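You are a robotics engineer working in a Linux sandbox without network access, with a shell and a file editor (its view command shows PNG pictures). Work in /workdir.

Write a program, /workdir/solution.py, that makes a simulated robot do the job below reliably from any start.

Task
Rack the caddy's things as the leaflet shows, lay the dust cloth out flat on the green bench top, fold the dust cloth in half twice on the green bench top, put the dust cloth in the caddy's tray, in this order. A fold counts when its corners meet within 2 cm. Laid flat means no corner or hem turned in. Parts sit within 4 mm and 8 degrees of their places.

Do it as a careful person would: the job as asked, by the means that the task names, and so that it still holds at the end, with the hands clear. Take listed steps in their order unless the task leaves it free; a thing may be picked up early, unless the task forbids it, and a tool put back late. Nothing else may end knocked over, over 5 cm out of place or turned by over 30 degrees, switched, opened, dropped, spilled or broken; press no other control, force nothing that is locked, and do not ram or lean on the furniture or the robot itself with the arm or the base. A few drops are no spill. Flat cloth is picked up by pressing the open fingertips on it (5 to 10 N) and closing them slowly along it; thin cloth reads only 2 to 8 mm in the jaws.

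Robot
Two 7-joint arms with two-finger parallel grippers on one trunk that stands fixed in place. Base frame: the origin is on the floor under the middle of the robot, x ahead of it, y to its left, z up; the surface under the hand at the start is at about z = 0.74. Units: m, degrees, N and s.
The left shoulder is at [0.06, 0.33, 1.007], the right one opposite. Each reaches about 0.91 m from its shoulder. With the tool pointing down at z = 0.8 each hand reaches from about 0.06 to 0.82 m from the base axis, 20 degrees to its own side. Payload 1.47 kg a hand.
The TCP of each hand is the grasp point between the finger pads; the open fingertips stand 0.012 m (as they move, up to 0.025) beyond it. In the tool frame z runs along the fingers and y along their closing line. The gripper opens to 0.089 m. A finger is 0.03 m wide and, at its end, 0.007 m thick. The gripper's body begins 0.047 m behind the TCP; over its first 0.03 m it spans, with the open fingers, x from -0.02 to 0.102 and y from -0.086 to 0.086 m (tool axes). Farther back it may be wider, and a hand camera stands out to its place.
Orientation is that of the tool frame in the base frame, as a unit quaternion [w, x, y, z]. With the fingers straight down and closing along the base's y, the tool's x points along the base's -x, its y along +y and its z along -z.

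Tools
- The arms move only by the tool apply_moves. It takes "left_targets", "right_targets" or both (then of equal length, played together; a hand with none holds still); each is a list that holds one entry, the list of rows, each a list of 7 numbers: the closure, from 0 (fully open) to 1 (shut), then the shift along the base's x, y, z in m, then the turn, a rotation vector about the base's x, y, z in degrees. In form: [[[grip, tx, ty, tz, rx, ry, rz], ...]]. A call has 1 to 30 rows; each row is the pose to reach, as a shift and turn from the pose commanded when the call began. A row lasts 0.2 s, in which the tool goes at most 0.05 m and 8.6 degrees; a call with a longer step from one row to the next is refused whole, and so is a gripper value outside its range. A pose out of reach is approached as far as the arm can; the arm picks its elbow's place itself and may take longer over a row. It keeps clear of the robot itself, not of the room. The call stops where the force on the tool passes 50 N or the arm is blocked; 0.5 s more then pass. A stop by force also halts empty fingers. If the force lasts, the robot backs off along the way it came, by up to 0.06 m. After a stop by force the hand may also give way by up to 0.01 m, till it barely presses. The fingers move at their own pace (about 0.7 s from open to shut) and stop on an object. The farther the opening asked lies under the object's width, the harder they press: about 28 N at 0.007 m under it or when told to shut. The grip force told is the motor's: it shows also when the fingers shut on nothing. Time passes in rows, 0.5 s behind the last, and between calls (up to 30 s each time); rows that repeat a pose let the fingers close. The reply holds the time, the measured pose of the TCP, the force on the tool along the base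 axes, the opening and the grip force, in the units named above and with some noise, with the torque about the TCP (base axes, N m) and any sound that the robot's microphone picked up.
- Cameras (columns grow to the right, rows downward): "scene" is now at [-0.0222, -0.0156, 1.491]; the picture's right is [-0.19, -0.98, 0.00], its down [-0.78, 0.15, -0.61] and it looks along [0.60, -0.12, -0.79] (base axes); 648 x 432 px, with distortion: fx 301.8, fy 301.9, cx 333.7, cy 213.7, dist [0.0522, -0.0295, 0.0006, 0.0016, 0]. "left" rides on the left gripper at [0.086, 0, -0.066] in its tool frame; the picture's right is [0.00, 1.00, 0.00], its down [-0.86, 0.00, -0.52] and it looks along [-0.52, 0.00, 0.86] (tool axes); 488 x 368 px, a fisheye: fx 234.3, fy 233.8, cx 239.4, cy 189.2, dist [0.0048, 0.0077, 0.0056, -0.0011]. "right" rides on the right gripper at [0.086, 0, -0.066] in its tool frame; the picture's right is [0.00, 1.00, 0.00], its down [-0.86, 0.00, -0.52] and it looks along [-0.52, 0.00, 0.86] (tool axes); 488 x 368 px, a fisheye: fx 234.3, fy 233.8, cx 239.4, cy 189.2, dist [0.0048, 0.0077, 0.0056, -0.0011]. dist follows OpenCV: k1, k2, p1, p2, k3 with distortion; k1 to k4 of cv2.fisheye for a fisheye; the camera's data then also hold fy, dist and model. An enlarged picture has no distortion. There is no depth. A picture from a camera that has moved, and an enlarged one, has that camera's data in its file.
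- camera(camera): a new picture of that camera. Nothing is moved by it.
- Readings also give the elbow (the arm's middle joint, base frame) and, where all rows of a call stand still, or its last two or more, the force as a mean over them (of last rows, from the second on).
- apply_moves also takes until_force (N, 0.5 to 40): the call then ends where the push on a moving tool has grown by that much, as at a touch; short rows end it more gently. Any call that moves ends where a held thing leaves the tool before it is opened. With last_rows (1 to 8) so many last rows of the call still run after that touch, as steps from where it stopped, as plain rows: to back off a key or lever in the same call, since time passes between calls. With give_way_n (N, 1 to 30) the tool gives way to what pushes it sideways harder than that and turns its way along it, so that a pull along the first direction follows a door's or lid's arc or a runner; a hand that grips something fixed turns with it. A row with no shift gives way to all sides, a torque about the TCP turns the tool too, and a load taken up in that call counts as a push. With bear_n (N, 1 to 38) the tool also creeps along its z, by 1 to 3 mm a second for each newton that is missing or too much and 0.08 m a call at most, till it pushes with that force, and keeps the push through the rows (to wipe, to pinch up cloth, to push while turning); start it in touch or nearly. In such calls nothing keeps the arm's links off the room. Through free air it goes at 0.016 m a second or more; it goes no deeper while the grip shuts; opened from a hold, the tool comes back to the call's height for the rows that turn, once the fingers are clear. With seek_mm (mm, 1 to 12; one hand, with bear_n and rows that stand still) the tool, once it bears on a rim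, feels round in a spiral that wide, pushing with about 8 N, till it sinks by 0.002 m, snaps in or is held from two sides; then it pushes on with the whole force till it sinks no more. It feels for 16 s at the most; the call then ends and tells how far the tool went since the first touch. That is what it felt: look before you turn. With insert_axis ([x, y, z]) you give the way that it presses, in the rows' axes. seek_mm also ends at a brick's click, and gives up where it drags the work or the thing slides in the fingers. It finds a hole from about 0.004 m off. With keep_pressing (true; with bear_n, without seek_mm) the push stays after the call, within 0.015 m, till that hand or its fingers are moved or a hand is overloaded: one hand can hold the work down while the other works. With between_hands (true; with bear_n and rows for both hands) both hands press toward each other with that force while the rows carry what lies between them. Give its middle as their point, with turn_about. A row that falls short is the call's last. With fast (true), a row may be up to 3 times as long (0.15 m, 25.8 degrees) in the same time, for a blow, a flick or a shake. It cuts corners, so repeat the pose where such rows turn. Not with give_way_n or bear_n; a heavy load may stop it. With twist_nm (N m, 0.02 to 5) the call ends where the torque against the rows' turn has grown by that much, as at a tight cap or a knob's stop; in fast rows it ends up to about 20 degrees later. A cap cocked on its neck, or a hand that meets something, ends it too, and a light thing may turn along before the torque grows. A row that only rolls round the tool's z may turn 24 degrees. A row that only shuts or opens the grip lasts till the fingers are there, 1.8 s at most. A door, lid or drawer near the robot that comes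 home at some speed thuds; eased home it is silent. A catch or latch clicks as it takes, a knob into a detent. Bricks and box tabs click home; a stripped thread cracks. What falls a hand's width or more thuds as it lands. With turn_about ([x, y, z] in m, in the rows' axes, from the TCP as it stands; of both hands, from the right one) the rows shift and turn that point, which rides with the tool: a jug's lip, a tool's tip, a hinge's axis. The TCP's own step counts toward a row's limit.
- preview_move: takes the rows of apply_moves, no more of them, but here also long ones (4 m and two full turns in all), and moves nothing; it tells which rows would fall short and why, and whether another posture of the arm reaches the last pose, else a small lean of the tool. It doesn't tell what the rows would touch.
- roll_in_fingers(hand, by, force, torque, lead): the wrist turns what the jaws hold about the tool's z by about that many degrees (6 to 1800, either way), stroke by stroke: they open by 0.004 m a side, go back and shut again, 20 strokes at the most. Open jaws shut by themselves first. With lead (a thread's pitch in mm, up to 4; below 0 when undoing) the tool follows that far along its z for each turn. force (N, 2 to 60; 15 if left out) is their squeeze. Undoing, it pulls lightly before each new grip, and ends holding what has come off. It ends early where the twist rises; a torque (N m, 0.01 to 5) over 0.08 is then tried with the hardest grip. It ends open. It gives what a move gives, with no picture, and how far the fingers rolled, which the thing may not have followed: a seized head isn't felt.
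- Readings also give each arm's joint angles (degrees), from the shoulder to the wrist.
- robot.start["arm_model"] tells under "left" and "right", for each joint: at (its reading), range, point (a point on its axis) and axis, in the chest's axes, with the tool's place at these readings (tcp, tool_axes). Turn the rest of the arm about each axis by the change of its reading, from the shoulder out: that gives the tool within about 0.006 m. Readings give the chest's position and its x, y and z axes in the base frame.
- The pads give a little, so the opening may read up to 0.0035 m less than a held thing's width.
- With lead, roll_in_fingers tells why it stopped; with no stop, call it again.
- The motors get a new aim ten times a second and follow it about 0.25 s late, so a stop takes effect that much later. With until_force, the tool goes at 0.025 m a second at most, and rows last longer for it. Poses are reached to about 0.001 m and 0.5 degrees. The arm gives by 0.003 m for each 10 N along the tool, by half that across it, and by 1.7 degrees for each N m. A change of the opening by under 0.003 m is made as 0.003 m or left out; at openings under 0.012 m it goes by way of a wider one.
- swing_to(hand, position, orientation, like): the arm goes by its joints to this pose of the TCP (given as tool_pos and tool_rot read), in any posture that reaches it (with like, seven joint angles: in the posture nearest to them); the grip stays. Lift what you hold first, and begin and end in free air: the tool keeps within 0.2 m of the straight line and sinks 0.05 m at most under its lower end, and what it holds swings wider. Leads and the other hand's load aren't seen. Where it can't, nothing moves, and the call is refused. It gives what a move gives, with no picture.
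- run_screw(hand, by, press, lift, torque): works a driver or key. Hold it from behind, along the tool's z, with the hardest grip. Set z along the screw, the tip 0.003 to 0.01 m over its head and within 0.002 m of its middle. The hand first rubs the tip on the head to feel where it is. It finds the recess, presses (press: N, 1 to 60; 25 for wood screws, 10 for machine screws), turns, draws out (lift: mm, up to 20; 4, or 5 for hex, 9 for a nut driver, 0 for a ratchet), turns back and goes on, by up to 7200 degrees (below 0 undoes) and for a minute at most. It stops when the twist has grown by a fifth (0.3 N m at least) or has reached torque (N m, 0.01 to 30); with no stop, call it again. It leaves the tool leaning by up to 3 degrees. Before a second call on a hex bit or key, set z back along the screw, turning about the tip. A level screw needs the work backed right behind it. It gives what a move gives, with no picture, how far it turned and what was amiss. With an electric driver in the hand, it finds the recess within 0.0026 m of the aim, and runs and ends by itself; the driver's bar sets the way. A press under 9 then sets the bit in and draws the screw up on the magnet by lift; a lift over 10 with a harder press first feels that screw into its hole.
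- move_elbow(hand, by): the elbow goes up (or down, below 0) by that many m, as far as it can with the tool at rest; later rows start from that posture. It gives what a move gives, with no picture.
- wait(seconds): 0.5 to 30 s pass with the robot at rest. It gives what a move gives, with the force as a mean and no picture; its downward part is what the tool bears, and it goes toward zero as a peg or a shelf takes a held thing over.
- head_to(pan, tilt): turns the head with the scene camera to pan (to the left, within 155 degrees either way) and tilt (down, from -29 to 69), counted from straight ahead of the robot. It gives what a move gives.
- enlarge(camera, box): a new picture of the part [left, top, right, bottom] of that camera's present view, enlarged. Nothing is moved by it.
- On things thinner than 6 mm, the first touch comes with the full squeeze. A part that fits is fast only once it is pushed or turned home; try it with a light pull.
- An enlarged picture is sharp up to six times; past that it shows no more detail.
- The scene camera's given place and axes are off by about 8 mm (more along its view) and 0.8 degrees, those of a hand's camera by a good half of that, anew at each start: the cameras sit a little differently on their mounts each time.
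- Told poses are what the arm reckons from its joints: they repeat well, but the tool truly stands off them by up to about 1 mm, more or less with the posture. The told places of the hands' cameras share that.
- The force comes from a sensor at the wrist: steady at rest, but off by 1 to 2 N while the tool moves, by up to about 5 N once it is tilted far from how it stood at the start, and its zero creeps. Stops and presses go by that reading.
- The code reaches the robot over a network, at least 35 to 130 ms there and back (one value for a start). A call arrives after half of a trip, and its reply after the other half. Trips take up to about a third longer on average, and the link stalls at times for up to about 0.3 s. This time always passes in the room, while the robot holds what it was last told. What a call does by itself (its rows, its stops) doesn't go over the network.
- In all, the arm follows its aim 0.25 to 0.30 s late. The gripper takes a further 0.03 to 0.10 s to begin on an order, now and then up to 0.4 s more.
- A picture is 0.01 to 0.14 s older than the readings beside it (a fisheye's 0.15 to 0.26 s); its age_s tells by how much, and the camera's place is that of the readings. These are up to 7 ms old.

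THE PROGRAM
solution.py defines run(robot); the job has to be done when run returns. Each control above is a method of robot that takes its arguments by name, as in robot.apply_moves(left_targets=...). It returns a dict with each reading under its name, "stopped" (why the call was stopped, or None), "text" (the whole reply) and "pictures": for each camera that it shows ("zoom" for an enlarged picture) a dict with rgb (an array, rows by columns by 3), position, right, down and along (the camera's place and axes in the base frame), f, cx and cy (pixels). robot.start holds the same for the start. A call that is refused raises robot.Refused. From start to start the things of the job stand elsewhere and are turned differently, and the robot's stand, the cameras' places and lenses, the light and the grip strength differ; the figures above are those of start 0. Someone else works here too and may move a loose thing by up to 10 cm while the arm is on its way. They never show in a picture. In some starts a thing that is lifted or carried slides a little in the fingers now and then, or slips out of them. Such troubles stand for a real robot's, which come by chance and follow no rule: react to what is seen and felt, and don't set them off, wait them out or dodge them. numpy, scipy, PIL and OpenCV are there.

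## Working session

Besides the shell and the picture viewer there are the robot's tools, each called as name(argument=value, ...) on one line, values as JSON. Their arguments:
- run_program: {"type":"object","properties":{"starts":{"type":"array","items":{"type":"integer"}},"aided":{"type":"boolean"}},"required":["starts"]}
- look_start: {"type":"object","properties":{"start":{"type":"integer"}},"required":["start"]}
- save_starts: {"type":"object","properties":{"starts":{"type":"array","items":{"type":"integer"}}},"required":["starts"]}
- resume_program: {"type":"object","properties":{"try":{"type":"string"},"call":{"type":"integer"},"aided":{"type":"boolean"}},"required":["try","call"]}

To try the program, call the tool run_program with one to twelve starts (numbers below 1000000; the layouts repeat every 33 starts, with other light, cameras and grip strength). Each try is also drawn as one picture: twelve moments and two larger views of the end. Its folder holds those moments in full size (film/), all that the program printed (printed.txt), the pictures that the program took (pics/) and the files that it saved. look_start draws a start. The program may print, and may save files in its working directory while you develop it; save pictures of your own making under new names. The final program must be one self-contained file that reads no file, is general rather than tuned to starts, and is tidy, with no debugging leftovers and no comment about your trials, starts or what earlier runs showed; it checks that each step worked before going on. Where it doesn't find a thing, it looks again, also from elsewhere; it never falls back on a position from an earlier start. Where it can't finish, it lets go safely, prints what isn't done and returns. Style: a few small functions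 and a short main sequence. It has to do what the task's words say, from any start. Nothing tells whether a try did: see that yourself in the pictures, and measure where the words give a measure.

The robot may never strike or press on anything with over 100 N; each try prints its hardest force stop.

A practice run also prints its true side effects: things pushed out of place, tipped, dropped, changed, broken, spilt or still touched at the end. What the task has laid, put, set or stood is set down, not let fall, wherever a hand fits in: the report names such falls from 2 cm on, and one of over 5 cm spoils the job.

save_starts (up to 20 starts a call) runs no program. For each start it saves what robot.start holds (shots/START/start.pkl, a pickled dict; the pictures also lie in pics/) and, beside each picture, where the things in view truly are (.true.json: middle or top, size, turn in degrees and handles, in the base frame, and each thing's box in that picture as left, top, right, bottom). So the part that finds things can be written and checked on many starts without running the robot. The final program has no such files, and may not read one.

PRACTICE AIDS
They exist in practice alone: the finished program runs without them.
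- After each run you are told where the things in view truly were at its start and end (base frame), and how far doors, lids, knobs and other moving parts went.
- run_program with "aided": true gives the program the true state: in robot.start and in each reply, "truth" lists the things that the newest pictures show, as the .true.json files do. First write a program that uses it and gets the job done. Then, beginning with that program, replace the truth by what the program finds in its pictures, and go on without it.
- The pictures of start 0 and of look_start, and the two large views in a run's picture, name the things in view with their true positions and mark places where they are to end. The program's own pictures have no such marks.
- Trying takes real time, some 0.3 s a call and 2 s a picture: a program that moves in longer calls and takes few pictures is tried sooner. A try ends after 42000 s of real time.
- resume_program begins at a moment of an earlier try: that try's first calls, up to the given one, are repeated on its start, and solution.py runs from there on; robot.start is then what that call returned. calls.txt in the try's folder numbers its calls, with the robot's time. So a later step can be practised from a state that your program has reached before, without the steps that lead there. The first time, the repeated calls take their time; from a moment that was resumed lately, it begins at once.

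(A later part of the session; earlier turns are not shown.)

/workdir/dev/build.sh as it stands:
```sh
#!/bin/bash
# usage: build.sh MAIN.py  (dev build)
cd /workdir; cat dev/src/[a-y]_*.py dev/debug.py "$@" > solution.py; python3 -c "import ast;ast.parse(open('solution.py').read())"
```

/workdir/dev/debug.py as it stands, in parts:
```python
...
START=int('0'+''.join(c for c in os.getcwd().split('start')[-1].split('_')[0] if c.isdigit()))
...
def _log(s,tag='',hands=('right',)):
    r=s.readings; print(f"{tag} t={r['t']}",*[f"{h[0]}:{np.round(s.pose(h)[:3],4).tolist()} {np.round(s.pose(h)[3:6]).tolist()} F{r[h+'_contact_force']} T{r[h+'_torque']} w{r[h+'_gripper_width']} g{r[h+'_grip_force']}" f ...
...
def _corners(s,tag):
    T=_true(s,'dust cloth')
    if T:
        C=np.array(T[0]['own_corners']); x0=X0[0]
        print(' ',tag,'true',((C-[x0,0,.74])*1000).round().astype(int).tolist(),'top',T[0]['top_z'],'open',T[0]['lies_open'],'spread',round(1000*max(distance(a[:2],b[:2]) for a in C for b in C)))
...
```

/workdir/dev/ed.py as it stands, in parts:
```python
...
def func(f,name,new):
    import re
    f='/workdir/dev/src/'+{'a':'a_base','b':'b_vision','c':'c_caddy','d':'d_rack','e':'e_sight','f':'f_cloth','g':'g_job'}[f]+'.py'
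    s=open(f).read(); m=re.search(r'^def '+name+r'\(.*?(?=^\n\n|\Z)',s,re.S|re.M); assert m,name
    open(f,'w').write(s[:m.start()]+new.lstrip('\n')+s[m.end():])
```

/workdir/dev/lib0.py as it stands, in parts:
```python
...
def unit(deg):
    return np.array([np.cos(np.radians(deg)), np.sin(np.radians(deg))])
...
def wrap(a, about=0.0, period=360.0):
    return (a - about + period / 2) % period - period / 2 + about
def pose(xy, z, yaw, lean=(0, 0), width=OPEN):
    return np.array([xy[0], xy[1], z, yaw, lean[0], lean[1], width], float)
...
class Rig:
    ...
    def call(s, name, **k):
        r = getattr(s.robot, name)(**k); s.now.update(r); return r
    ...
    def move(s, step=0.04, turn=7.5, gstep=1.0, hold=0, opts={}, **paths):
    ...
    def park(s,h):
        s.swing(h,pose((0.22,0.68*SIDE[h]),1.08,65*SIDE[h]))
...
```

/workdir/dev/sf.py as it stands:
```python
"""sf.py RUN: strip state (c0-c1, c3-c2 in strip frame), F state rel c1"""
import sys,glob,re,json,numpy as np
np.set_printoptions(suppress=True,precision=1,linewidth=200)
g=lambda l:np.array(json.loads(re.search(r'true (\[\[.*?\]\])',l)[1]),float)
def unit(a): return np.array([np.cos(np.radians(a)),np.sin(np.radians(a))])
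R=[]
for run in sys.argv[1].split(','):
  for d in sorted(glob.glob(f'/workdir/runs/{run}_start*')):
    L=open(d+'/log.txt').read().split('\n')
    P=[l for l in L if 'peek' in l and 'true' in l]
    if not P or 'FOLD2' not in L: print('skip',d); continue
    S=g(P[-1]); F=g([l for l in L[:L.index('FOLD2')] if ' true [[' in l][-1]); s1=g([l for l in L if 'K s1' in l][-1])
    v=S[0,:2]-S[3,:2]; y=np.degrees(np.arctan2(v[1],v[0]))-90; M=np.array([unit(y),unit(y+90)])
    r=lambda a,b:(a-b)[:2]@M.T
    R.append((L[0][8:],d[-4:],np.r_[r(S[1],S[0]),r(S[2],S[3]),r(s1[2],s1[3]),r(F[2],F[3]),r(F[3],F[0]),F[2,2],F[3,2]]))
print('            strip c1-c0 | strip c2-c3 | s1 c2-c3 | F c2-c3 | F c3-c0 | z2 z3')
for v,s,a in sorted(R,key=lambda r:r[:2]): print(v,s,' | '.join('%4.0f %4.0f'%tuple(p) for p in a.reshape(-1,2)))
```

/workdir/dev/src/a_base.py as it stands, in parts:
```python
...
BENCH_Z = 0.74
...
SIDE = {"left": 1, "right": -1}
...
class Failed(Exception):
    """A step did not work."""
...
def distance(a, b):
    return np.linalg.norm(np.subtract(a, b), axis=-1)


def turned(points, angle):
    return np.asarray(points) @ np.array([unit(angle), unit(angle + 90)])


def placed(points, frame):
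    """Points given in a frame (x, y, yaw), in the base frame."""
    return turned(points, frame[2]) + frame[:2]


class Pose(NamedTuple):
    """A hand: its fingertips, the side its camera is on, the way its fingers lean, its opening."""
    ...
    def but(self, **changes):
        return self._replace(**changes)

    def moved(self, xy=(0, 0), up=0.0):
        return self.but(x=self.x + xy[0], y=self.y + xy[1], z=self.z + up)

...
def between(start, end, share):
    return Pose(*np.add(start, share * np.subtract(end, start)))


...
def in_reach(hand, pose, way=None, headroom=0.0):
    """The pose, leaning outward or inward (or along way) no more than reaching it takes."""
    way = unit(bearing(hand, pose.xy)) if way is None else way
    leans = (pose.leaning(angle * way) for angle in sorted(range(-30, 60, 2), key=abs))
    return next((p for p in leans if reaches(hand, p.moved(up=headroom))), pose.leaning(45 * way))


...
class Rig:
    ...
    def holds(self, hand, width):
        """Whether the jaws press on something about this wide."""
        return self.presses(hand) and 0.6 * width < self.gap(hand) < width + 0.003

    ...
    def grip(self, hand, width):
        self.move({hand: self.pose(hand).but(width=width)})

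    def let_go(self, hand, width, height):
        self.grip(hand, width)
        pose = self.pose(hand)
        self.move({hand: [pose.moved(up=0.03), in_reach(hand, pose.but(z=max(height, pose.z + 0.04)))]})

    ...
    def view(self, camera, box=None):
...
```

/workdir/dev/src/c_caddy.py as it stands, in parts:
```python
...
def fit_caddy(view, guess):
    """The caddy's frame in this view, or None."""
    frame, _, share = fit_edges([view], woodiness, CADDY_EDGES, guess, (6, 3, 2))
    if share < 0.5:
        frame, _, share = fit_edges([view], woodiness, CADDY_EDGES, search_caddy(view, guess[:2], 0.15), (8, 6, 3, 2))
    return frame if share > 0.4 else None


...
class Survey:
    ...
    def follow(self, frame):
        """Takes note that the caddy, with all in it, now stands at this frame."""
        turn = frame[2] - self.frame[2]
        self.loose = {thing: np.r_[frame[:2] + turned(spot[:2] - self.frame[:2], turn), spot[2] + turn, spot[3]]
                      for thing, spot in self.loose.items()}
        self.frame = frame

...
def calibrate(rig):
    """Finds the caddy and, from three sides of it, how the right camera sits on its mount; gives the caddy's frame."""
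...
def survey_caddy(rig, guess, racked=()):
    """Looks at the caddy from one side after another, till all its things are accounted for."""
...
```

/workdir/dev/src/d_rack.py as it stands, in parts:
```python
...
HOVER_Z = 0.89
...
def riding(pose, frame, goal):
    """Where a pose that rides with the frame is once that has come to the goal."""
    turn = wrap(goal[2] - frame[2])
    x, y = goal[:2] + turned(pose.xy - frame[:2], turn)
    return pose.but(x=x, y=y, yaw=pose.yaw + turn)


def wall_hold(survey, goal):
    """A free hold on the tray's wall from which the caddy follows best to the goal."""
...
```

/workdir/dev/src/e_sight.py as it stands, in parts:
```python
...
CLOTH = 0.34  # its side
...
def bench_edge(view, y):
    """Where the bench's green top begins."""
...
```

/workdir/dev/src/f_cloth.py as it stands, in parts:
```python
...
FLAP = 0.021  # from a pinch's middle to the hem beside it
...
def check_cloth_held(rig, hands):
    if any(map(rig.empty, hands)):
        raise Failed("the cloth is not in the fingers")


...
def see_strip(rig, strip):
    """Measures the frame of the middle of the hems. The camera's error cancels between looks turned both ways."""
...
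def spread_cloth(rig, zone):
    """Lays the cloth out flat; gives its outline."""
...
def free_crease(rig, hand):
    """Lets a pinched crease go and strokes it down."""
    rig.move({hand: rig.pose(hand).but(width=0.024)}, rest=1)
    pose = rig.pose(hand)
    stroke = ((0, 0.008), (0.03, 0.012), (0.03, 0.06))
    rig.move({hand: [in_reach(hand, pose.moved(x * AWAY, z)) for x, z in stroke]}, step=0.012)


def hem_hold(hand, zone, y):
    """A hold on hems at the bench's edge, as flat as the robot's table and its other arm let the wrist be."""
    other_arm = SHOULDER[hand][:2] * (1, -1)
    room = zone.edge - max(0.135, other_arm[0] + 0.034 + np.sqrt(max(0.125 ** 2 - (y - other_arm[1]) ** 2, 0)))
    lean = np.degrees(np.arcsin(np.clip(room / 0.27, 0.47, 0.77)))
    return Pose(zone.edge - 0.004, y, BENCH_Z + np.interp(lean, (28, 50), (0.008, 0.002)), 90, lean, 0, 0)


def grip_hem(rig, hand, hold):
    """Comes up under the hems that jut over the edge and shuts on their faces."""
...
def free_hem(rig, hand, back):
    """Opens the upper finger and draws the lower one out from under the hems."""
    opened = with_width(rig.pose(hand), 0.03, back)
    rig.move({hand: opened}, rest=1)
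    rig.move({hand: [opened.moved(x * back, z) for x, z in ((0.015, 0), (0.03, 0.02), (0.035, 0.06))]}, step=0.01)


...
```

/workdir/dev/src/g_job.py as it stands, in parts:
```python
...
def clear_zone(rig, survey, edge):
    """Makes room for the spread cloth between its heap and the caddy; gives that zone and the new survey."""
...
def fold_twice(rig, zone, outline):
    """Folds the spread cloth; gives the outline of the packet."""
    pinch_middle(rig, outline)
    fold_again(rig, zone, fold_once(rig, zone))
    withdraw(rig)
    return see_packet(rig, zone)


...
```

View /tmp/a.png

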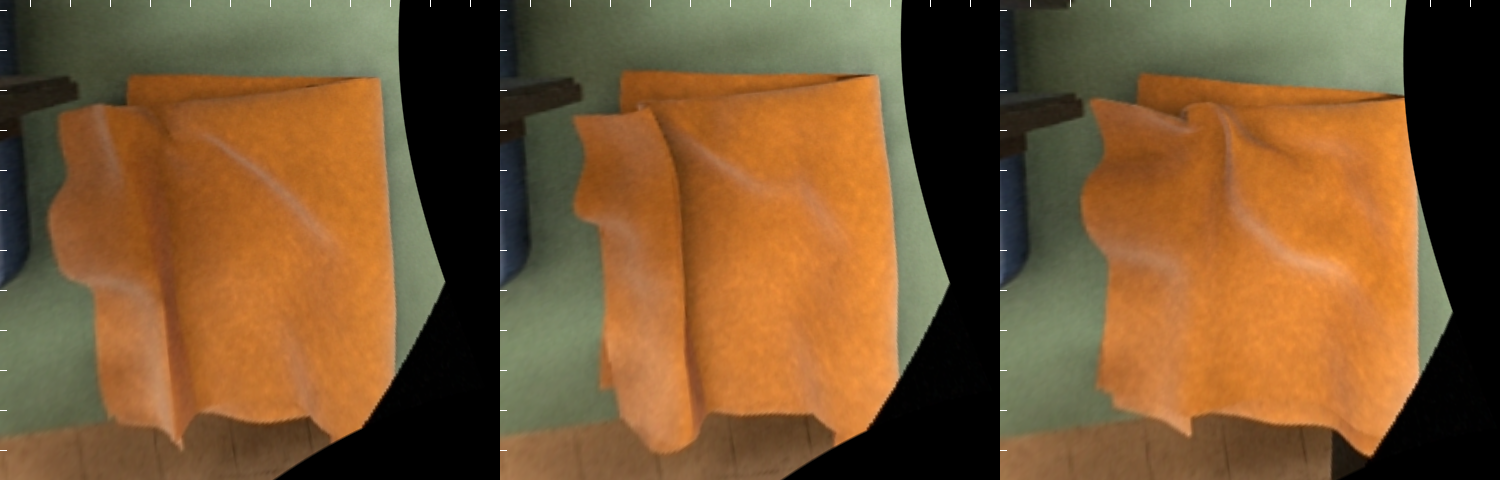

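```bash
cd /workdir/dev; timeout 400 ./py pw.py 064,065 | cut -c1-150; cat m_051.py | cut -c1-200 | head -40; ./py sf.py 051 | cut -c1-120
```

```text
721 share 0.93 way  -7.3 shift [-3. -5.] near [  0. 172.] B [166. 160.] top y 182 crease far 21 near 13
722 share 0.95 way  -7.3 shift [4. 0.] near [ -0. 171.] B [167. 159.] top y 169 crease far 13 near 5
723 share 0.95 way  -8.2 shift [1. 1.] near [ -0. 171.] B [170. 161.] top y 168 crease far 11 near 8
724 share 0.90 way  -7.2 shift [1. 0.] near [  0. 171.] B [162. 159.] top y 170 crease far 16 near 7
725 share 0.88 way  -8.0 shift [-2. -1.] near [ -0. 172.] B [174. 160.] top y 177 crease far 7 near 8
726 share 0.92 way  -7.0 shift [ 1. -1.] near [ -0. 172.] B [174. 160.] top y 172 crease far 15 near 8
727 share 0.88 way  -7.7 shift [-0. -0.] near [  0. 171.] B [164. 161.] top y 175 crease far 20 near 11
728 share 0.92 way  -7.7 shift [-1. -0.] near [ -0. 171.] B [164. 161.] top y 170 crease far 14 near 8
729 share 0.92 way  -8.3 shift [-1.  3.] near [ -0. 173.] B [172. 161.] top y 179 crease far 25 near 20
730 share 0.87 way  -7.7 shift [1. 1.] near [ -0. 170.] B [165. 159.] top y 176 crease far 17 near 10
731 share 0.88 way  -7.6 shift [0. 1.] near [  0. 171.] B [168. 160.] top y 173 crease far 19 near 10
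732 share 0.90 way  -7.3 shift [-2. -1.] near [  0. 171.] B [167. 160.] top y 170 crease far 18 near 13
733 share 0.87 way  -8.2 shift [-0.  2.] near [  0. 172.] B [172. 162.] top y 189 crease far 26 near 20
734 IndexError('list index out of range')
735 share 0.93 way  -8.0 shift [-0. -2.] near [  0. 172.] B [172. 162.] top y 174 crease far 4 near 10
736 share 0.91 way  -7.2 shift [-1. -0.] near [  0. 170.] B [163. 158.] top y 171 crease far 16 near 10
737 share 0.93 way  -7.5 shift [-0.  2.] near [  0. 171.] B [166. 160.] top y 175 crease far 15 near 8
738 share 0.93 way  -6.5 shift [0. 1.] near [  0. 171.] B [178. 158.] top y 170 crease far 15 near 11
739 share 0.94 way  -8.3 shift [-1.  3.] near [ -0. 171.] B [166. 160.] top y 192 crease far 27 near 21
740 share 0.92 way  -7.3 shift [-2. -1.] near [  0. 172.] B [169. 161.] top y 177 crease far 20 near 15
741 share 0.90 way  -7.5 shift [-1.  1.] near [  0. 171.] B [164. 161.] top y 167 crease far 22 near 15
742 share 0.89 way  -8.0 shift [-1.  1.] near [  0. 172.] B [166. 162.] top y 175 crease far 17 near 12
743 share 0.86 way  -7.7 shift [-1.  1.] near [ -0. 171.] B [169. 160.] top y 180 crease far 17 near 10
744 share 0.83 way  -7.6 shift [2. 3.] near [ -0. 172.] B [173. 159.] top y 174 crease far 18 near 11

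STARTS=[1089+k for k in (0,2,4,7,10,12,14,16,19,22,27,32)]
K=STARTS.index(START) if START in STARTS else int(os.environ.get('K',0))
VARIANT='jk'[K%2]
FAR_SPRING=[(-0.001,-0.013),(-0.002,-0.027)][K%2]
def look(rig,tag):
    rig.call('enlarge',camera='scene',box=[100,100,548,400]); _corners(rig,'K '+tag)
_gh=grip_hem
def grip_hem(rig,hand,hold):
    _gh(rig,hand,hold)
    if hand=='right': look(rig,'grip2')
_cc=check_cloth_held
def check_cloth_held(rig,hands):
    who=sys._getframe(1).f_code.co_name
    if who=='fold_again': rig.view('left'); _corners(rig,'K s1')
    if who=='lay_packet': rig.view('right'); _tray(rig,'K laid')
    _cc(rig,hands)
skip /workdir/runs/051_start1091
skip /workdir/runs/051_start1099
skip /workdir/runs/051_start1103
skip /workdir/runs/051_start1105
skip /workdir/runs/051_start1108
skip /workdir/runs/051_start1111
skip /workdir/runs/051_start1116
skip /workdir/runs/051_start1121
            strip c1-c0 | strip c2-c3 | s1 c2-c3 | F c2-c3 | F c3-c0 | z2 z3
j 1089   -3   -8 |   -4   -1 |   -8   -3 |  -10   -6 |   14   -2 |    5    6
j 1093   -1   -8 |   -3   -3 |   -6   -3 |  -10   -5 |    6   -7 |    9    9
k 1096   -1  -13 |   -1   -6 |   -4    0 |   -7    1 |    8   -2 |    3    5
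k 1101   -2  -10 |   -1   -5 |   -4   -2 |   -7   -1 |    2   -7 |    4    6
```

View /tmp/a.png

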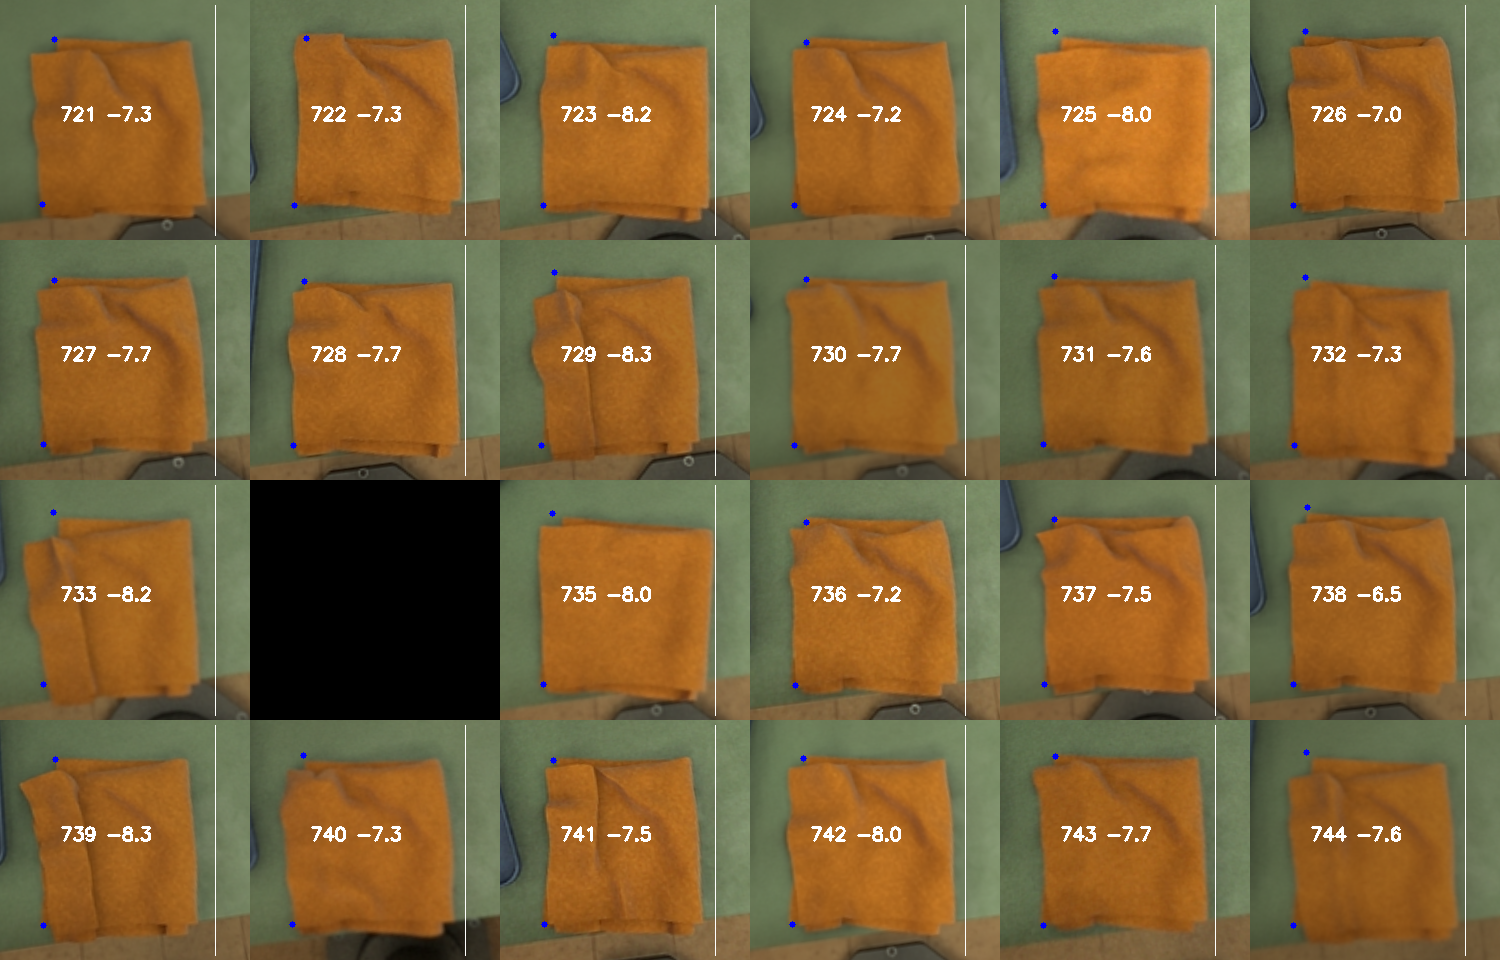

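```bash
cd /workdir/runs; grep -h "^AT" 049_start*/log.txt | sed 's/.*l:\[[^]]*\] \[[^]]*\] \(F\[[^]]*\]\).*r:\[[^]]*\] \[[^]]*\] \(F\[[^]]*\]\).*/\1 \2/' | paste - <(grep -h VARIANT 049_start*/log.txt); cd ../dev; cat sf.py; cat pv.py | head -40; sed -n '/^def calibrate/,/^def /p;/^def survey_caddy/,/^def /p;/^def fit_caddy/,/^def /p' src/c_caddy.py src/b_vision.py
```

```text
F[-0.7, 0.2, -1.4] F[-1.1, 0.2, -0.2]	VARIANT f
F[1.6, 0.7, 1.7] F[-1.4, 0.4, 1.9]	VARIANT g
F[2.3, -0.4, 0.9] F[-2.5, 0.7, -0.1]	VARIANT h
F[3.3, -0.2, 0.9] F[-3.6, 0.5, 0.1]	VARIANT i
F[2.2, -0.6, 1.6] F[-0.4, 0.0, 0.1]	VARIANT f
F[1.7, -0.7, 1.4] F[-3.0, 0.4, 0.6]	VARIANT g
F[2.5, -0.7, 0.8] F[-2.4, 0.7, 0.6]	VARIANT h
F[2.2, -0.2, 0.5] F[-3.0, 0.7, 0.2]	VARIANT i
F[1.9, -0.3, -0.1] F[-2.2, 0.2, -0.6]	VARIANT f
F[1.1, -0.8, 1.8] F[-1.9, 0.6, 0.0]	VARIANT g
F[4.4, -1.1, 0.5] F[-4.6, 1.3, 0.5]	VARIANT h
F[2.4, -0.3, 0.9] F[-2.8, 0.3, 0.4]	VARIANT i
"""sf.py RUN: strip state (c0-c1, c3-c2 in strip frame), F state rel c1"""
import sys,glob,re,json,numpy as np
np.set_printoptions(suppress=True,precision=1,linewidth=200)
g=lambda l:np.array(json.loads(re.search(r'true (\[\[.*?\]\])',l)[1]),float)
def unit(a): return np.array([np.cos(np.radians(a)),np.sin(np.radians(a))])
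R=[]
for run in sys.argv[1].split(','):
  for d in sorted(glob.glob(f'/workdir/runs/{run}_start*')):
    L=open(d+'/log.txt').read().split('\n')
    P=[l for l in L if 'peek' in l and 'true' in l]
    if not P or 'FOLD2' not in L: print('skip',d); continue
    S=g(P[-1]); F=g([l for l in L[:L.index('FOLD2')] if ' true [[' in l][-1]); s1=g([l for l in L if 'K s1' in l][-1])
    v=S[0,:2]-S[3,:2]; y=np.degrees(np.arctan2(v[1],v[0]))-90; M=np.array([unit(y),unit(y+90)])
    r=lambda a,b:(a-b)[:2]@M.T
    R.append((L[0][8:],d[-4:],np.r_[r(S[1],S[0]),r(S[2],S[3]),r(s1[2],s1[3]),r(F[2],F[3]),r(F[3],F[0]),F[2,2],F[3,2]]))
print('            strip c1-c0 | strip c2-c3 | s1 c2-c3 | F c2-c3 | F c3-c0 | z2 z3')
for v,s,a in sorted(R,key=lambda r:r[:2]): print(v,s,' | '.join('%4.0f %4.0f'%tuple(p) for p in a.reshape(-1,2)))
"""pv.py RUN:start,...: plans before and after the second fold"""
import sys,glob,json,cv2,numpy as np
sys.path.insert(0,'/workdir/dev')
import final_v8 as S
def load(f):
    p=json.load(open(f[:-4]+'.json')); p['rgb']=cv2.imread(f)[...,::-1].copy(); return S.View(p,np.zeros(6))
def pics(run,s):
    d=f'/workdir/runs/{run}_start{s}/pics'; num=lambda f:int(f.split('/')[-1][:3])
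    L=[f for f in sorted(glob.glob(d+'/*_left.png')) if num(f)>50]; Z=sorted(glob.glob(d+'/*_zoom.png'))
    return [z for z in Z if num(z)<num(L[0])][-1],L[:3],[z for z in Z if num(z)>num(L[2])][0]
if __name__=='__main__':
    R=[]
    for a in sys.argv[1].split(','):
        run,s=a.split(':'); flat,L,pk=pics(run,s); v=load(pk); V=[load(f) for f in L]
        c=(V[0].position[:2]+V[2].position[:2])/2+(0.07,-0.12)
        g=S.grid(c,(0.13,0.2),0.001); T=[]
        for w in (V[0],V[2],V[1],v):
            im=np.ascontiguousarray(w.plan(g,0.743).transpose(1,0,2)[::-1,::-1,::-1].clip(0,255).astype(np.uint8))
            for k in range(0,400,50): im[:,k]=im[:,k]//2+100
            for k in range(0,260,50): im[k]=im[k]//2+100
            cv2.putText(im,s,(4,20),0,.6,(255,255,255),2); T.append(im)
        R.append(np.hstack(T))
    cv2.imwrite('/tmp/a.png',np.vstack(R))
def fit_caddy(view, guess):
    """The caddy's frame in this view, or None."""
    frame, _, share = fit_edges([view], woodiness, CADDY_EDGES, guess, (6, 3, 2))
    if share < 0.5:
        frame, _, share = fit_edges([view], woodiness, CADDY_EDGES, search_caddy(view, guess[:2], 0.15), (8, 6, 3, 2))
    return frame if share > 0.4 else None


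def find_top(view, thing, z, centre, half, avoid=(), least=0.35):
def calibrate(rig):
    """Finds the caddy and, from three sides of it, how the right camera sits on its mount; gives the caddy's frame."""
    for pan in (0, -20, 10):
        rig.call("head_to", pan=pan, tilt=50)
        guess, views = find_caddy(rig), []
        for turn in (0, -80, 80):
            rig.move({"right": overview(guess, bearing("right", guess[:2]) + turn)}, rest=1)
            views.append(rig.view("right"))
        for view in views:
            frame, mount, share = fit_edges(views, woodiness, CADDY_EDGES, search_caddy(view, guess[:2], 0.15),
                                            (10, 6, 4, 3, 2), 0.004)
            if share > 0.5:
                rig.mounts["right"] = mount
                return frame
    raise Failed("the caddy was not found")


def survey_caddy(rig, guess, racked=()):
def survey_caddy(rig, guess, racked=()):
    """Looks at the caddy from one side after another, till all its things are accounted for."""
    surveys = []
    for turn in (0, 180, 90, 270):
        yaw = wrap(guess[2], bearing("right", guess[:2]), 180) + turn
        yaw = bearing("right", guess[:2]) + np.clip(wrap(yaw - bearing("right", guess[:2])), -150, 150)
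        rig.move({"right": overview(guess, yaw)}, rest=1)
        view = rig.view("right")
        frame = fit_caddy(view, guess)
        guess = find_caddy(rig) if frame is None else frame
        if frame is not None:
            surveys.append(Survey(view, frame, racked))
            racked = surveys[-1].racked
            if surveys[-1].seen == len(THINGS):
                break
    if not surveys:
        raise Failed("the caddy was not found")
    return max(surveys, key=lambda survey: (len(survey.racked) + len(survey.loose), survey.seen))


# ------------------------------------------------------------------- vision

BENCH_COLOUR = np.array([105, 120, 85], np.float32)  # all pictures are balanced to this


class View:
    """A picture and its camera. mount is the camera's shift and turn from its told place."""

    def __init__(self, picture, mount):
        self.picture, self.mount = picture, mount
        self.rgb = picture["rgb"].astype(np.float32) + 1
        self.axes = np.array([picture["right"], picture["down"], picture["along"]])
        self.position = np.array(picture["position"])

    def pixels(self, points, mount=None):
        mount = self.mount if mount is None else mount
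        local = ((points - self.position) @ self.axes.T - mount[:3]) @ Rotation.from_rotvec(mount[3:]).as_matrix()
        flat = local[..., :2] / np.maximum(local[..., 2:], 1e-3)
        radius = np.linalg.norm(flat, axis=-1, keepdims=True) + 1e-9
        model, k = self.picture.get("model"), self.picture.get("dist")
        if model == "fisheye":
            angle = np.arctan(radius)
            flat = flat * angle / radius * np.polyval([*k[::-1], 1], angle ** 2)
        elif model == "radial":
            square, skew = np.minimum(radius ** 2, 2.5), np.array([k[3], k[2]])
            flat = flat * (np.polyval([k[4], k[1], k[0], 1], square) + 2 * (flat @ skew)[..., None]) + square * skew
        focus = [self.picture["f"], self.picture.get("fy", self.picture["f"])]
        return flat * focus + [self.picture["cx"], self.picture["cy"]]

    def plan(self, points, z):
        """The colours at these points of a level plane; black outside the picture."""
        pixels = self.pixels(np.dstack([points, np.full(points.shape[:2], z)]))
        return cv2.remap(self.rgb, pixels.astype(np.float32), None, cv2.INTER_LINEAR)


def grid(centre, half, cell):
```

```bash
cd /workdir/dev; cat sg.py; ./py sg.py 062 | cut -c1-200; ./py sf.py 062 | cut -c1-120; tail -3 ends.txt | cut -c1-200; wc -l ends.txt
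```

```text
"""sg.py RUN: flat state, pinch places, strip state"""
import sys,glob,re,json,numpy as np
np.set_printoptions(suppress=True,precision=1,linewidth=200)
g=lambda l:np.array(json.loads(re.search(r'true (\[\[.*?\]\])',l)[1]),float)
def unit(a): return np.array([np.cos(np.radians(a)),np.sin(np.radians(a))])
R=[]
for run in sys.argv[1].split(','):
  for d in sorted(glob.glob(f'/workdir/runs/{run}_start*')):
    try: L=open(d+'/log.txt').read().split('\n')
    except: continue
    P=[l for l in L if 'peek' in l and 'true' in l]
    if not P or 'FLAT' not in L: continue
    i=L.index('FLAT'); A=g([l for l in L[:i] if ' true [[' in l][-1]); p=[l for l in L[i:] if l.startswith('pinched')][0]
    x0=float([l for l in L if l.startswith('zone')][0].split()[-1])
    l=np.array(json.loads(re.search(r'l:(\[.*?\])',p)[1]))*1000; r=np.array(json.loads(re.search(r'r:(\[.*?\])',p)[1]))*1000
    w=re.findall(r' w([\d.]+)',p); lean=re.findall(r'\] (\[.*?\]) F',p)
    S=g(P[-1]); v=S[0,:2]-S[3,:2]; y=np.degrees(np.arctan2(v[1],v[0]))-90; M=np.array([unit(y),unit(y+90)])
    q=lambda a,b:((a-b)[:2]@M.T)[0]
    R.append((r[0]-x0*1000-(A[2,0]+A[3,0])/2, '%s %s edge %.2f | L off %5.1f -> %4.0f | R off %5.1f y %3.0f len %3.0f -> %4.0f  c2 %s c3 %s w %s %s'%(run,d[-4:],x0,l[0]-x0*1000-(A[0,0]+A[1,0])/2,q(S[1],S[0]),r[0]-x0*1000-(A[2,0]+A[3,0])/2,r[1]-(A[2,1]+A[3,1])/2,A[3,0]-A[2,0],q(S[2],S[3]),S[2,[0,2]],S[3,[0,2]],w[1],lean[1])))
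for _,s in sorted(R): print(s)
062 t700 edge 0.35 | L off  -7.2 ->    1 | R off  -5.1 y  22 len 342 ->   -2  c2 [-32.  -7.] c3 [-29. -12.] w 0.0029 [90.0, -0.0, -0.0]
062 t701 edge 0.45 | L off  -4.7 ->   -1 | R off  -5.0 y  23 len 340 ->    0  c2 [-23.   0.] c3 [-23.  -2.] w 0.0024 [91.0, 0.0, 0.0]
062 t702 edge 0.40 | L off  -3.8 ->   -1 | R off  -4.7 y  23 len 342 ->   -0  c2 [-27.  -2.] c3 [-26.  -4.] w 0.0025 [90.0, -0.0, -0.0]
062 t686 edge 0.40 | L off  -0.5 ->   -1 | R off  -2.1 y  25 len 341 ->   -2  c2 [-32.  -6.] c3 [-30.  -7.] w 0.0024 [91.0, 0.0, 0.0]
062 t689 edge 0.50 | L off   3.0 ->   -1 | R off   0.5 y  24 len 340 ->   -1  c2 [-28.  -4.] c3 [-26.  -7.] w 0.0027 [90.0, -0.0, 0.0]
062 t704 edge 0.35 | L off   3.1 ->   -1 | R off   1.2 y  22 len 341 ->   -1  c2 [-28.  -3.] c3 [-26.  -5.] w 0.0024 [90.0, -0.0, -0.0]
062 t693 edge 0.40 | L off   0.0 ->   -1 | R off   1.3 y  24 len 340 ->   -1  c2 [-28.  -5.] c3 [-27.  -7.] w 0.0024 [90.0, 0.0, -0.0]
062 t705 edge 0.40 | L off   5.9 ->   -0 | R off   2.5 y  24 len 338 ->   -2  c2 [-22.  -2.] c3 [-20.  -3.] w 0.0028 [90.0, 0.0, 0.0]
062 t703 edge 0.40 | L off   3.8 ->   -1 | R off   3.9 y  18 len 342 ->   -1  c2 [-28.  -4.] c3 [-27.  -5.] w 0.0028 [90.0, 0.0, -0.0]
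062 t708 edge 0.45 | L off   5.0 ->   -3 | R off   5.2 y  20 len 340 ->   -1  c2 [-25.  -1.] c3 [-24.  -5.] w 0.0024 [90.0, -0.0, 0.0]
062 t707 edge 0.25 | L off   9.0 ->  -38 | R off   6.7 y  24 len 341 ->    2  c2 [-28.  -6.] c3 [-26.  -9.] w 0.0024 [90.0, -0.0, 0.0]
062 t706 edge 0.50 | L off   6.8 ->    1 | R off   8.0 y  24 len 342 ->  -20  c2 [-30. -27.] c3 [-11.   0.] w 0.0023 [90.0, -0.0, 0.0]
            strip c1-c0 | strip c2-c3 | s1 c2-c3 | F c2-c3 | F c3-c0 | z2 z3
o+0 t686   -1   -9 |   -2   -4 |   -4   -2 |   -7   -5 |    2   -3 |    7    8
o+0 t689   -1   -9 |   -1   -5 |   -6   -2 |  -10   -7 |   -6   -5 |    1    6
o+0 t693   -1   -7 |   -1    2 |   -5   -6 |  -11  -11 |    5   -4 |    7    5
o+3 t703   -1   -9 |   -1   -3 |   -4   -1 |   -6   -6 |   -1   -9 |    3    6
o+3 t704   -1  -11 |   -1   -6 |   -6   -1 |  -10   -3 |    1  -12 |    8    9
o+3 t705   -0   -9 |   -2   -1 |   -6   -4 |  -10   -5 |    6   -7 |    4    6
o+6 t706    1    7 |  -20   15 |   -7  -20 |   -5  -21 |   31    7 |   29    5
o+6 t707  -38  -30 |    2  -22 |   -2   19 |   -5   23 |  -28  -26 |    1   10
o+6 t708   -3   -9 |   -1   -3 |   -4   -1 |   -6   -6 |   -5  -10 |    6    9
o-6 t700    1  -12 |   -2   -5 |   -5   -1 |   -6    1 |  -11  -11 |    1    6
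o-6 t701   -1   -9 |    0   -1 |   -4   -5 |   -7   -7 |   -3   -9 |   10    9
o-6 t702   -1  -10 |   -0   -5 |   -5   -3 |   -9   -5 |    2  -11 |   10    9
680:([[0.781, -0.307, 0.747], [0.775, -0.308, 0.749], [0.772, -0.304, 0.749], [0.784, -0.309, 0.75]],[0.704,-0.389],89),
681:([[0.669, -0.427, 0.747], [0.665, -0.433, 0.749], [0.666, -0.431, 0.75], [0.679, -0.432, 0.751]],[0.647,-0.542],-57),
682:([[0.54, -0.433, 0.747], [0.536, -0.438, 0.749], [0.534, -0.438, 0.751], [0.545, -0.432, 0.749]],[0.557,-0.543],-36)}
12 ends.txt
```

```bash
cd /workdir/dev; cat > m_069.py <<'EOF'

STARTS=[1122+k for k in (1,2,5,7,9,11,13,14,18,20,23,28)]
K=STARTS.index(START) if START in STARTS else int(os.environ.get('K',0))
VARIANT='pqr'[K%3]
SH=(0.02,0.1,0.25,0.5,0.6,0.75,0.9,0.97,1,1); TU=(0.1,0.35,0.6,0.85,0.95,1,1,1,1,1)
N1=(25,65,110,130,126,108,72,48,34,16); F3=(25,65,95,115,111,93,60,38,26,16); F4=(25,60,90,108,102,82,50,32,22,16)
SPRING,ZF={'p':((-0.011,-0.013),F3),'q':((-0.007,-0.018),F3),'r':((-0.011,-0.018),F4)}[VARIANT]
def look(rig,tag):
    rig.call('enlarge',camera='scene',box=[100,100,548,400]); _corners(rig,'K '+tag)
def fold_again(rig, zone, strip):
    strip = see_strip(rig, strip)
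    way = strip[2]
    grip_hem(rig, "left", hem_hold("left", zone, placed((0, FLAP - CLOTH / 2), strip)[1]))
    near, far = rig.pose("left"), rig.pose("right").but(lean_x=0, lean_y=0)
    def mirrored(pose, spring):
        return (*placed(turned(pose.xy - strip[:2], -way) * (1, -1) + spring, strip), BENCH_Z)
    near_goal = Pose(*mirrored(near, (0, -0.005)), 270 + 2 * way, *min(near.lean_x, 38) * unit(2 * way), 0)
    far_goal = Pose(*mirrored(far, SPRING), far.yaw - 180, width=0)
    print('holds',[(turned(p.xy-strip[:2],-way)*1000).round(1).tolist() for p in (near,far)])
    def pair(share, turn, *heights):
        left, right = (between(a, b, share).but(z=BENCH_Z + z/1000, yaw=between(a, b, turn).yaw)
                       for a, b, z in zip((near, far), (near_goal, far_goal), heights))
        slack = 0.026 * np.sin(np.pi * turn)
        return {"left": left, "right": in_reach("right", right.moved(-slack * unit(way)))}
    Ks=list(zip(SH,TU,N1,ZF))
    for keys in (Ks[:4], Ks[4:]):
        follow(rig, [pair(*key) for key in keys], step=0.02, roll=True); _log(rig,'AT',SIDE)
    rig.view('left'); _corners(rig,'K s1')
    check_cloth_held(rig, SIDE)
    free_crease(rig, "right")
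    free_hem(rig, "left", -unit(way))
def do_job(rig):
    rig.park("left")
    survey = survey_caddy(rig, calibrate(rig))
    edge = bench_edge(rig.view("scene"), 0)
    zone, survey = clear_zone(rig, survey, edge)
    fold_twice(rig, zone, spread_cloth(rig, zone))
    yield
EOF
python3 - <<'EOF'
from ed import *
func('d','slide_caddy','''def push_caddy(rig, survey, goal):
    """Takes the tray by its wall, unless it has been moved, and slides it toward the goal; gives its likely frame."""
    hold = wall_hold(survey, goal)
    rig.move({"right": [in_reach("right", hold.but(z=HOVER_Z + 0.02))]}, rest=1)
    frame = fit_caddy(rig.view("right"), survey.frame)
    if frame is None or distance(frame[:2], survey.frame[:2]) > 0.008:
        return survey.frame if frame is None else frame
    hold = hold.moved((frame - survey.frame)[:2] / 2)
    rig.move({"right": [hold.moved(up=0.06), hold.moved(up=0.022)]})
    if not rig.move({"right": hold}, until_force=5):
        rig.grip("right", 0)
        if rig.holds("right", 0.008):
            rig.move({"right": riding(hold.but(width=0), survey.frame, goal)}, step=0.012, turn=2)
            frame = goal
    rig.let_go("right", hold.width, HOVER_Z + 0.02)
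    return frame


def slide_caddy(rig, survey, goal):
    """Slides the caddy till its frame is at the goal; gives the survey made there."""
    for _ in range(8):
        if distance(goal[:2], survey.frame[:2]) < 0.012 and abs(wrap(goal[2] - survey.frame[2])) < 10:
            return survey
        survey = survey_caddy(rig, push_caddy(rig, survey, goal), survey.racked)
    raise Failed("the caddy could not be slid to its place")
''')
EOF
sed -n '/^def push_caddy/,/^def racking_spot/p' src/d_rack.py | head -40; cat ed.py; grep -n "CADDY_WALLS *=" -B3 -A8 src/c_caddy.py; ./build.sh dev/m_069.py; python3 -c "print([1122+k for k in (1,2,5,7,9,11,13,14,18,20,23,28)])"
```

```text
def push_caddy(rig, survey, goal):
    """Takes the tray by its wall, unless it has been moved, and slides it toward the goal; gives its likely frame."""
    hold = wall_hold(survey, goal)
    rig.move({"right": [in_reach("right", hold.but(z=HOVER_Z + 0.02))]}, rest=1)
    frame = fit_caddy(rig.view("right"), survey.frame)
    if frame is None or distance(frame[:2], survey.frame[:2]) > 0.008:
        return survey.frame if frame is None else frame
    hold = hold.moved((frame - survey.frame)[:2] / 2)
    rig.move({"right": [hold.moved(up=0.06), hold.moved(up=0.022)]})
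    if not rig.move({"right": hold}, until_force=5):
        rig.grip("right", 0)
        if rig.holds("right", 0.008):
            rig.move({"right": riding(hold.but(width=0), survey.frame, goal)}, step=0.012, turn=2)
            frame = goal
    rig.let_go("right", hold.width, HOVER_Z + 0.02)
    return frame


def slide_caddy(rig, survey, goal):
    """Slides the caddy till its frame is at the goal; gives the survey made there."""
    for _ in range(8):
        if distance(goal[:2], survey.frame[:2]) < 0.012 and abs(wrap(goal[2] - survey.frame[2])) < 10:
            return survey
        survey = survey_caddy(rig, push_caddy(rig, survey, goal), survey.racked)
    raise Failed("the caddy could not be slid to its place")


def racking_spot(survey, edge):
def sub(f,a,b,n=1):
    f='/workdir/dev/'+(f if '.' in f else {'a':'src/a_base','b':'src/b_vision','c':'src/c_caddy','d':'src/d_rack','e':'src/e_sight','f':'src/f_cloth','g':'src/g_job'}[f]+'.py')
    s=open(f).read(); assert s.count(a)>=1,(f,a); open(f,'w').write(s.replace(a,b,n))
def func(f,name,new):
    import re
    f='/workdir/dev/src/'+{'a':'a_base','b':'b_vision','c':'c_caddy','d':'d_rack','e':'e_sight','f':'f_cloth','g':'g_job'}[f]+'.py'
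    s=open(f).read(); m=re.search(r'^def '+name+r'\(.*?(?=^\n\n|\Z)',s,re.S|re.M); assert m,name
    open(f,'w').write(s[:m.start()]+new.lstrip('\n')+s[m.end():])
13-    box_edges((0, 0), (0.112, 0.112), WALL_Z, 20, hole=True),
14-    box_edges((0.03, 0.2033), (0.0285, 0.0135), RACK_Z, 6, hole=True),
15-    *(round_edges((x, 0.1468), WELL, RACK_Z, 24, hole=True) for x in (-0.072, 0, 0.072))])
16:CADDY_WALLS = box_edges((0, 0), (0.115, 0.115), WALL_Z, 21)
17-CADDY_COLUMNS = np.array([(-0.036, 0.2033, 0.012, PIN_Z), (-0.09, 0.2033, 0.004, PIN_Z), (0.09, 0.2033, 0.004, PIN_Z),
18-                          *((x, y, 0.003, WALL_Z) for x, y in CADDY_WALLS[:, :2]),  # x, y, radius, top
19-                          *((x, 0.174, 0.062, RACK_Z) for x in (-0.06, 0, 0.06))])
20-
21-
22-@dataclass(eq=False)
23-class Thing:
24-    name: str
[1123, 1124, 1127, 1129, 1131, 1133, 1135, 1136, 1140, 1142, 1145, 1150]
```

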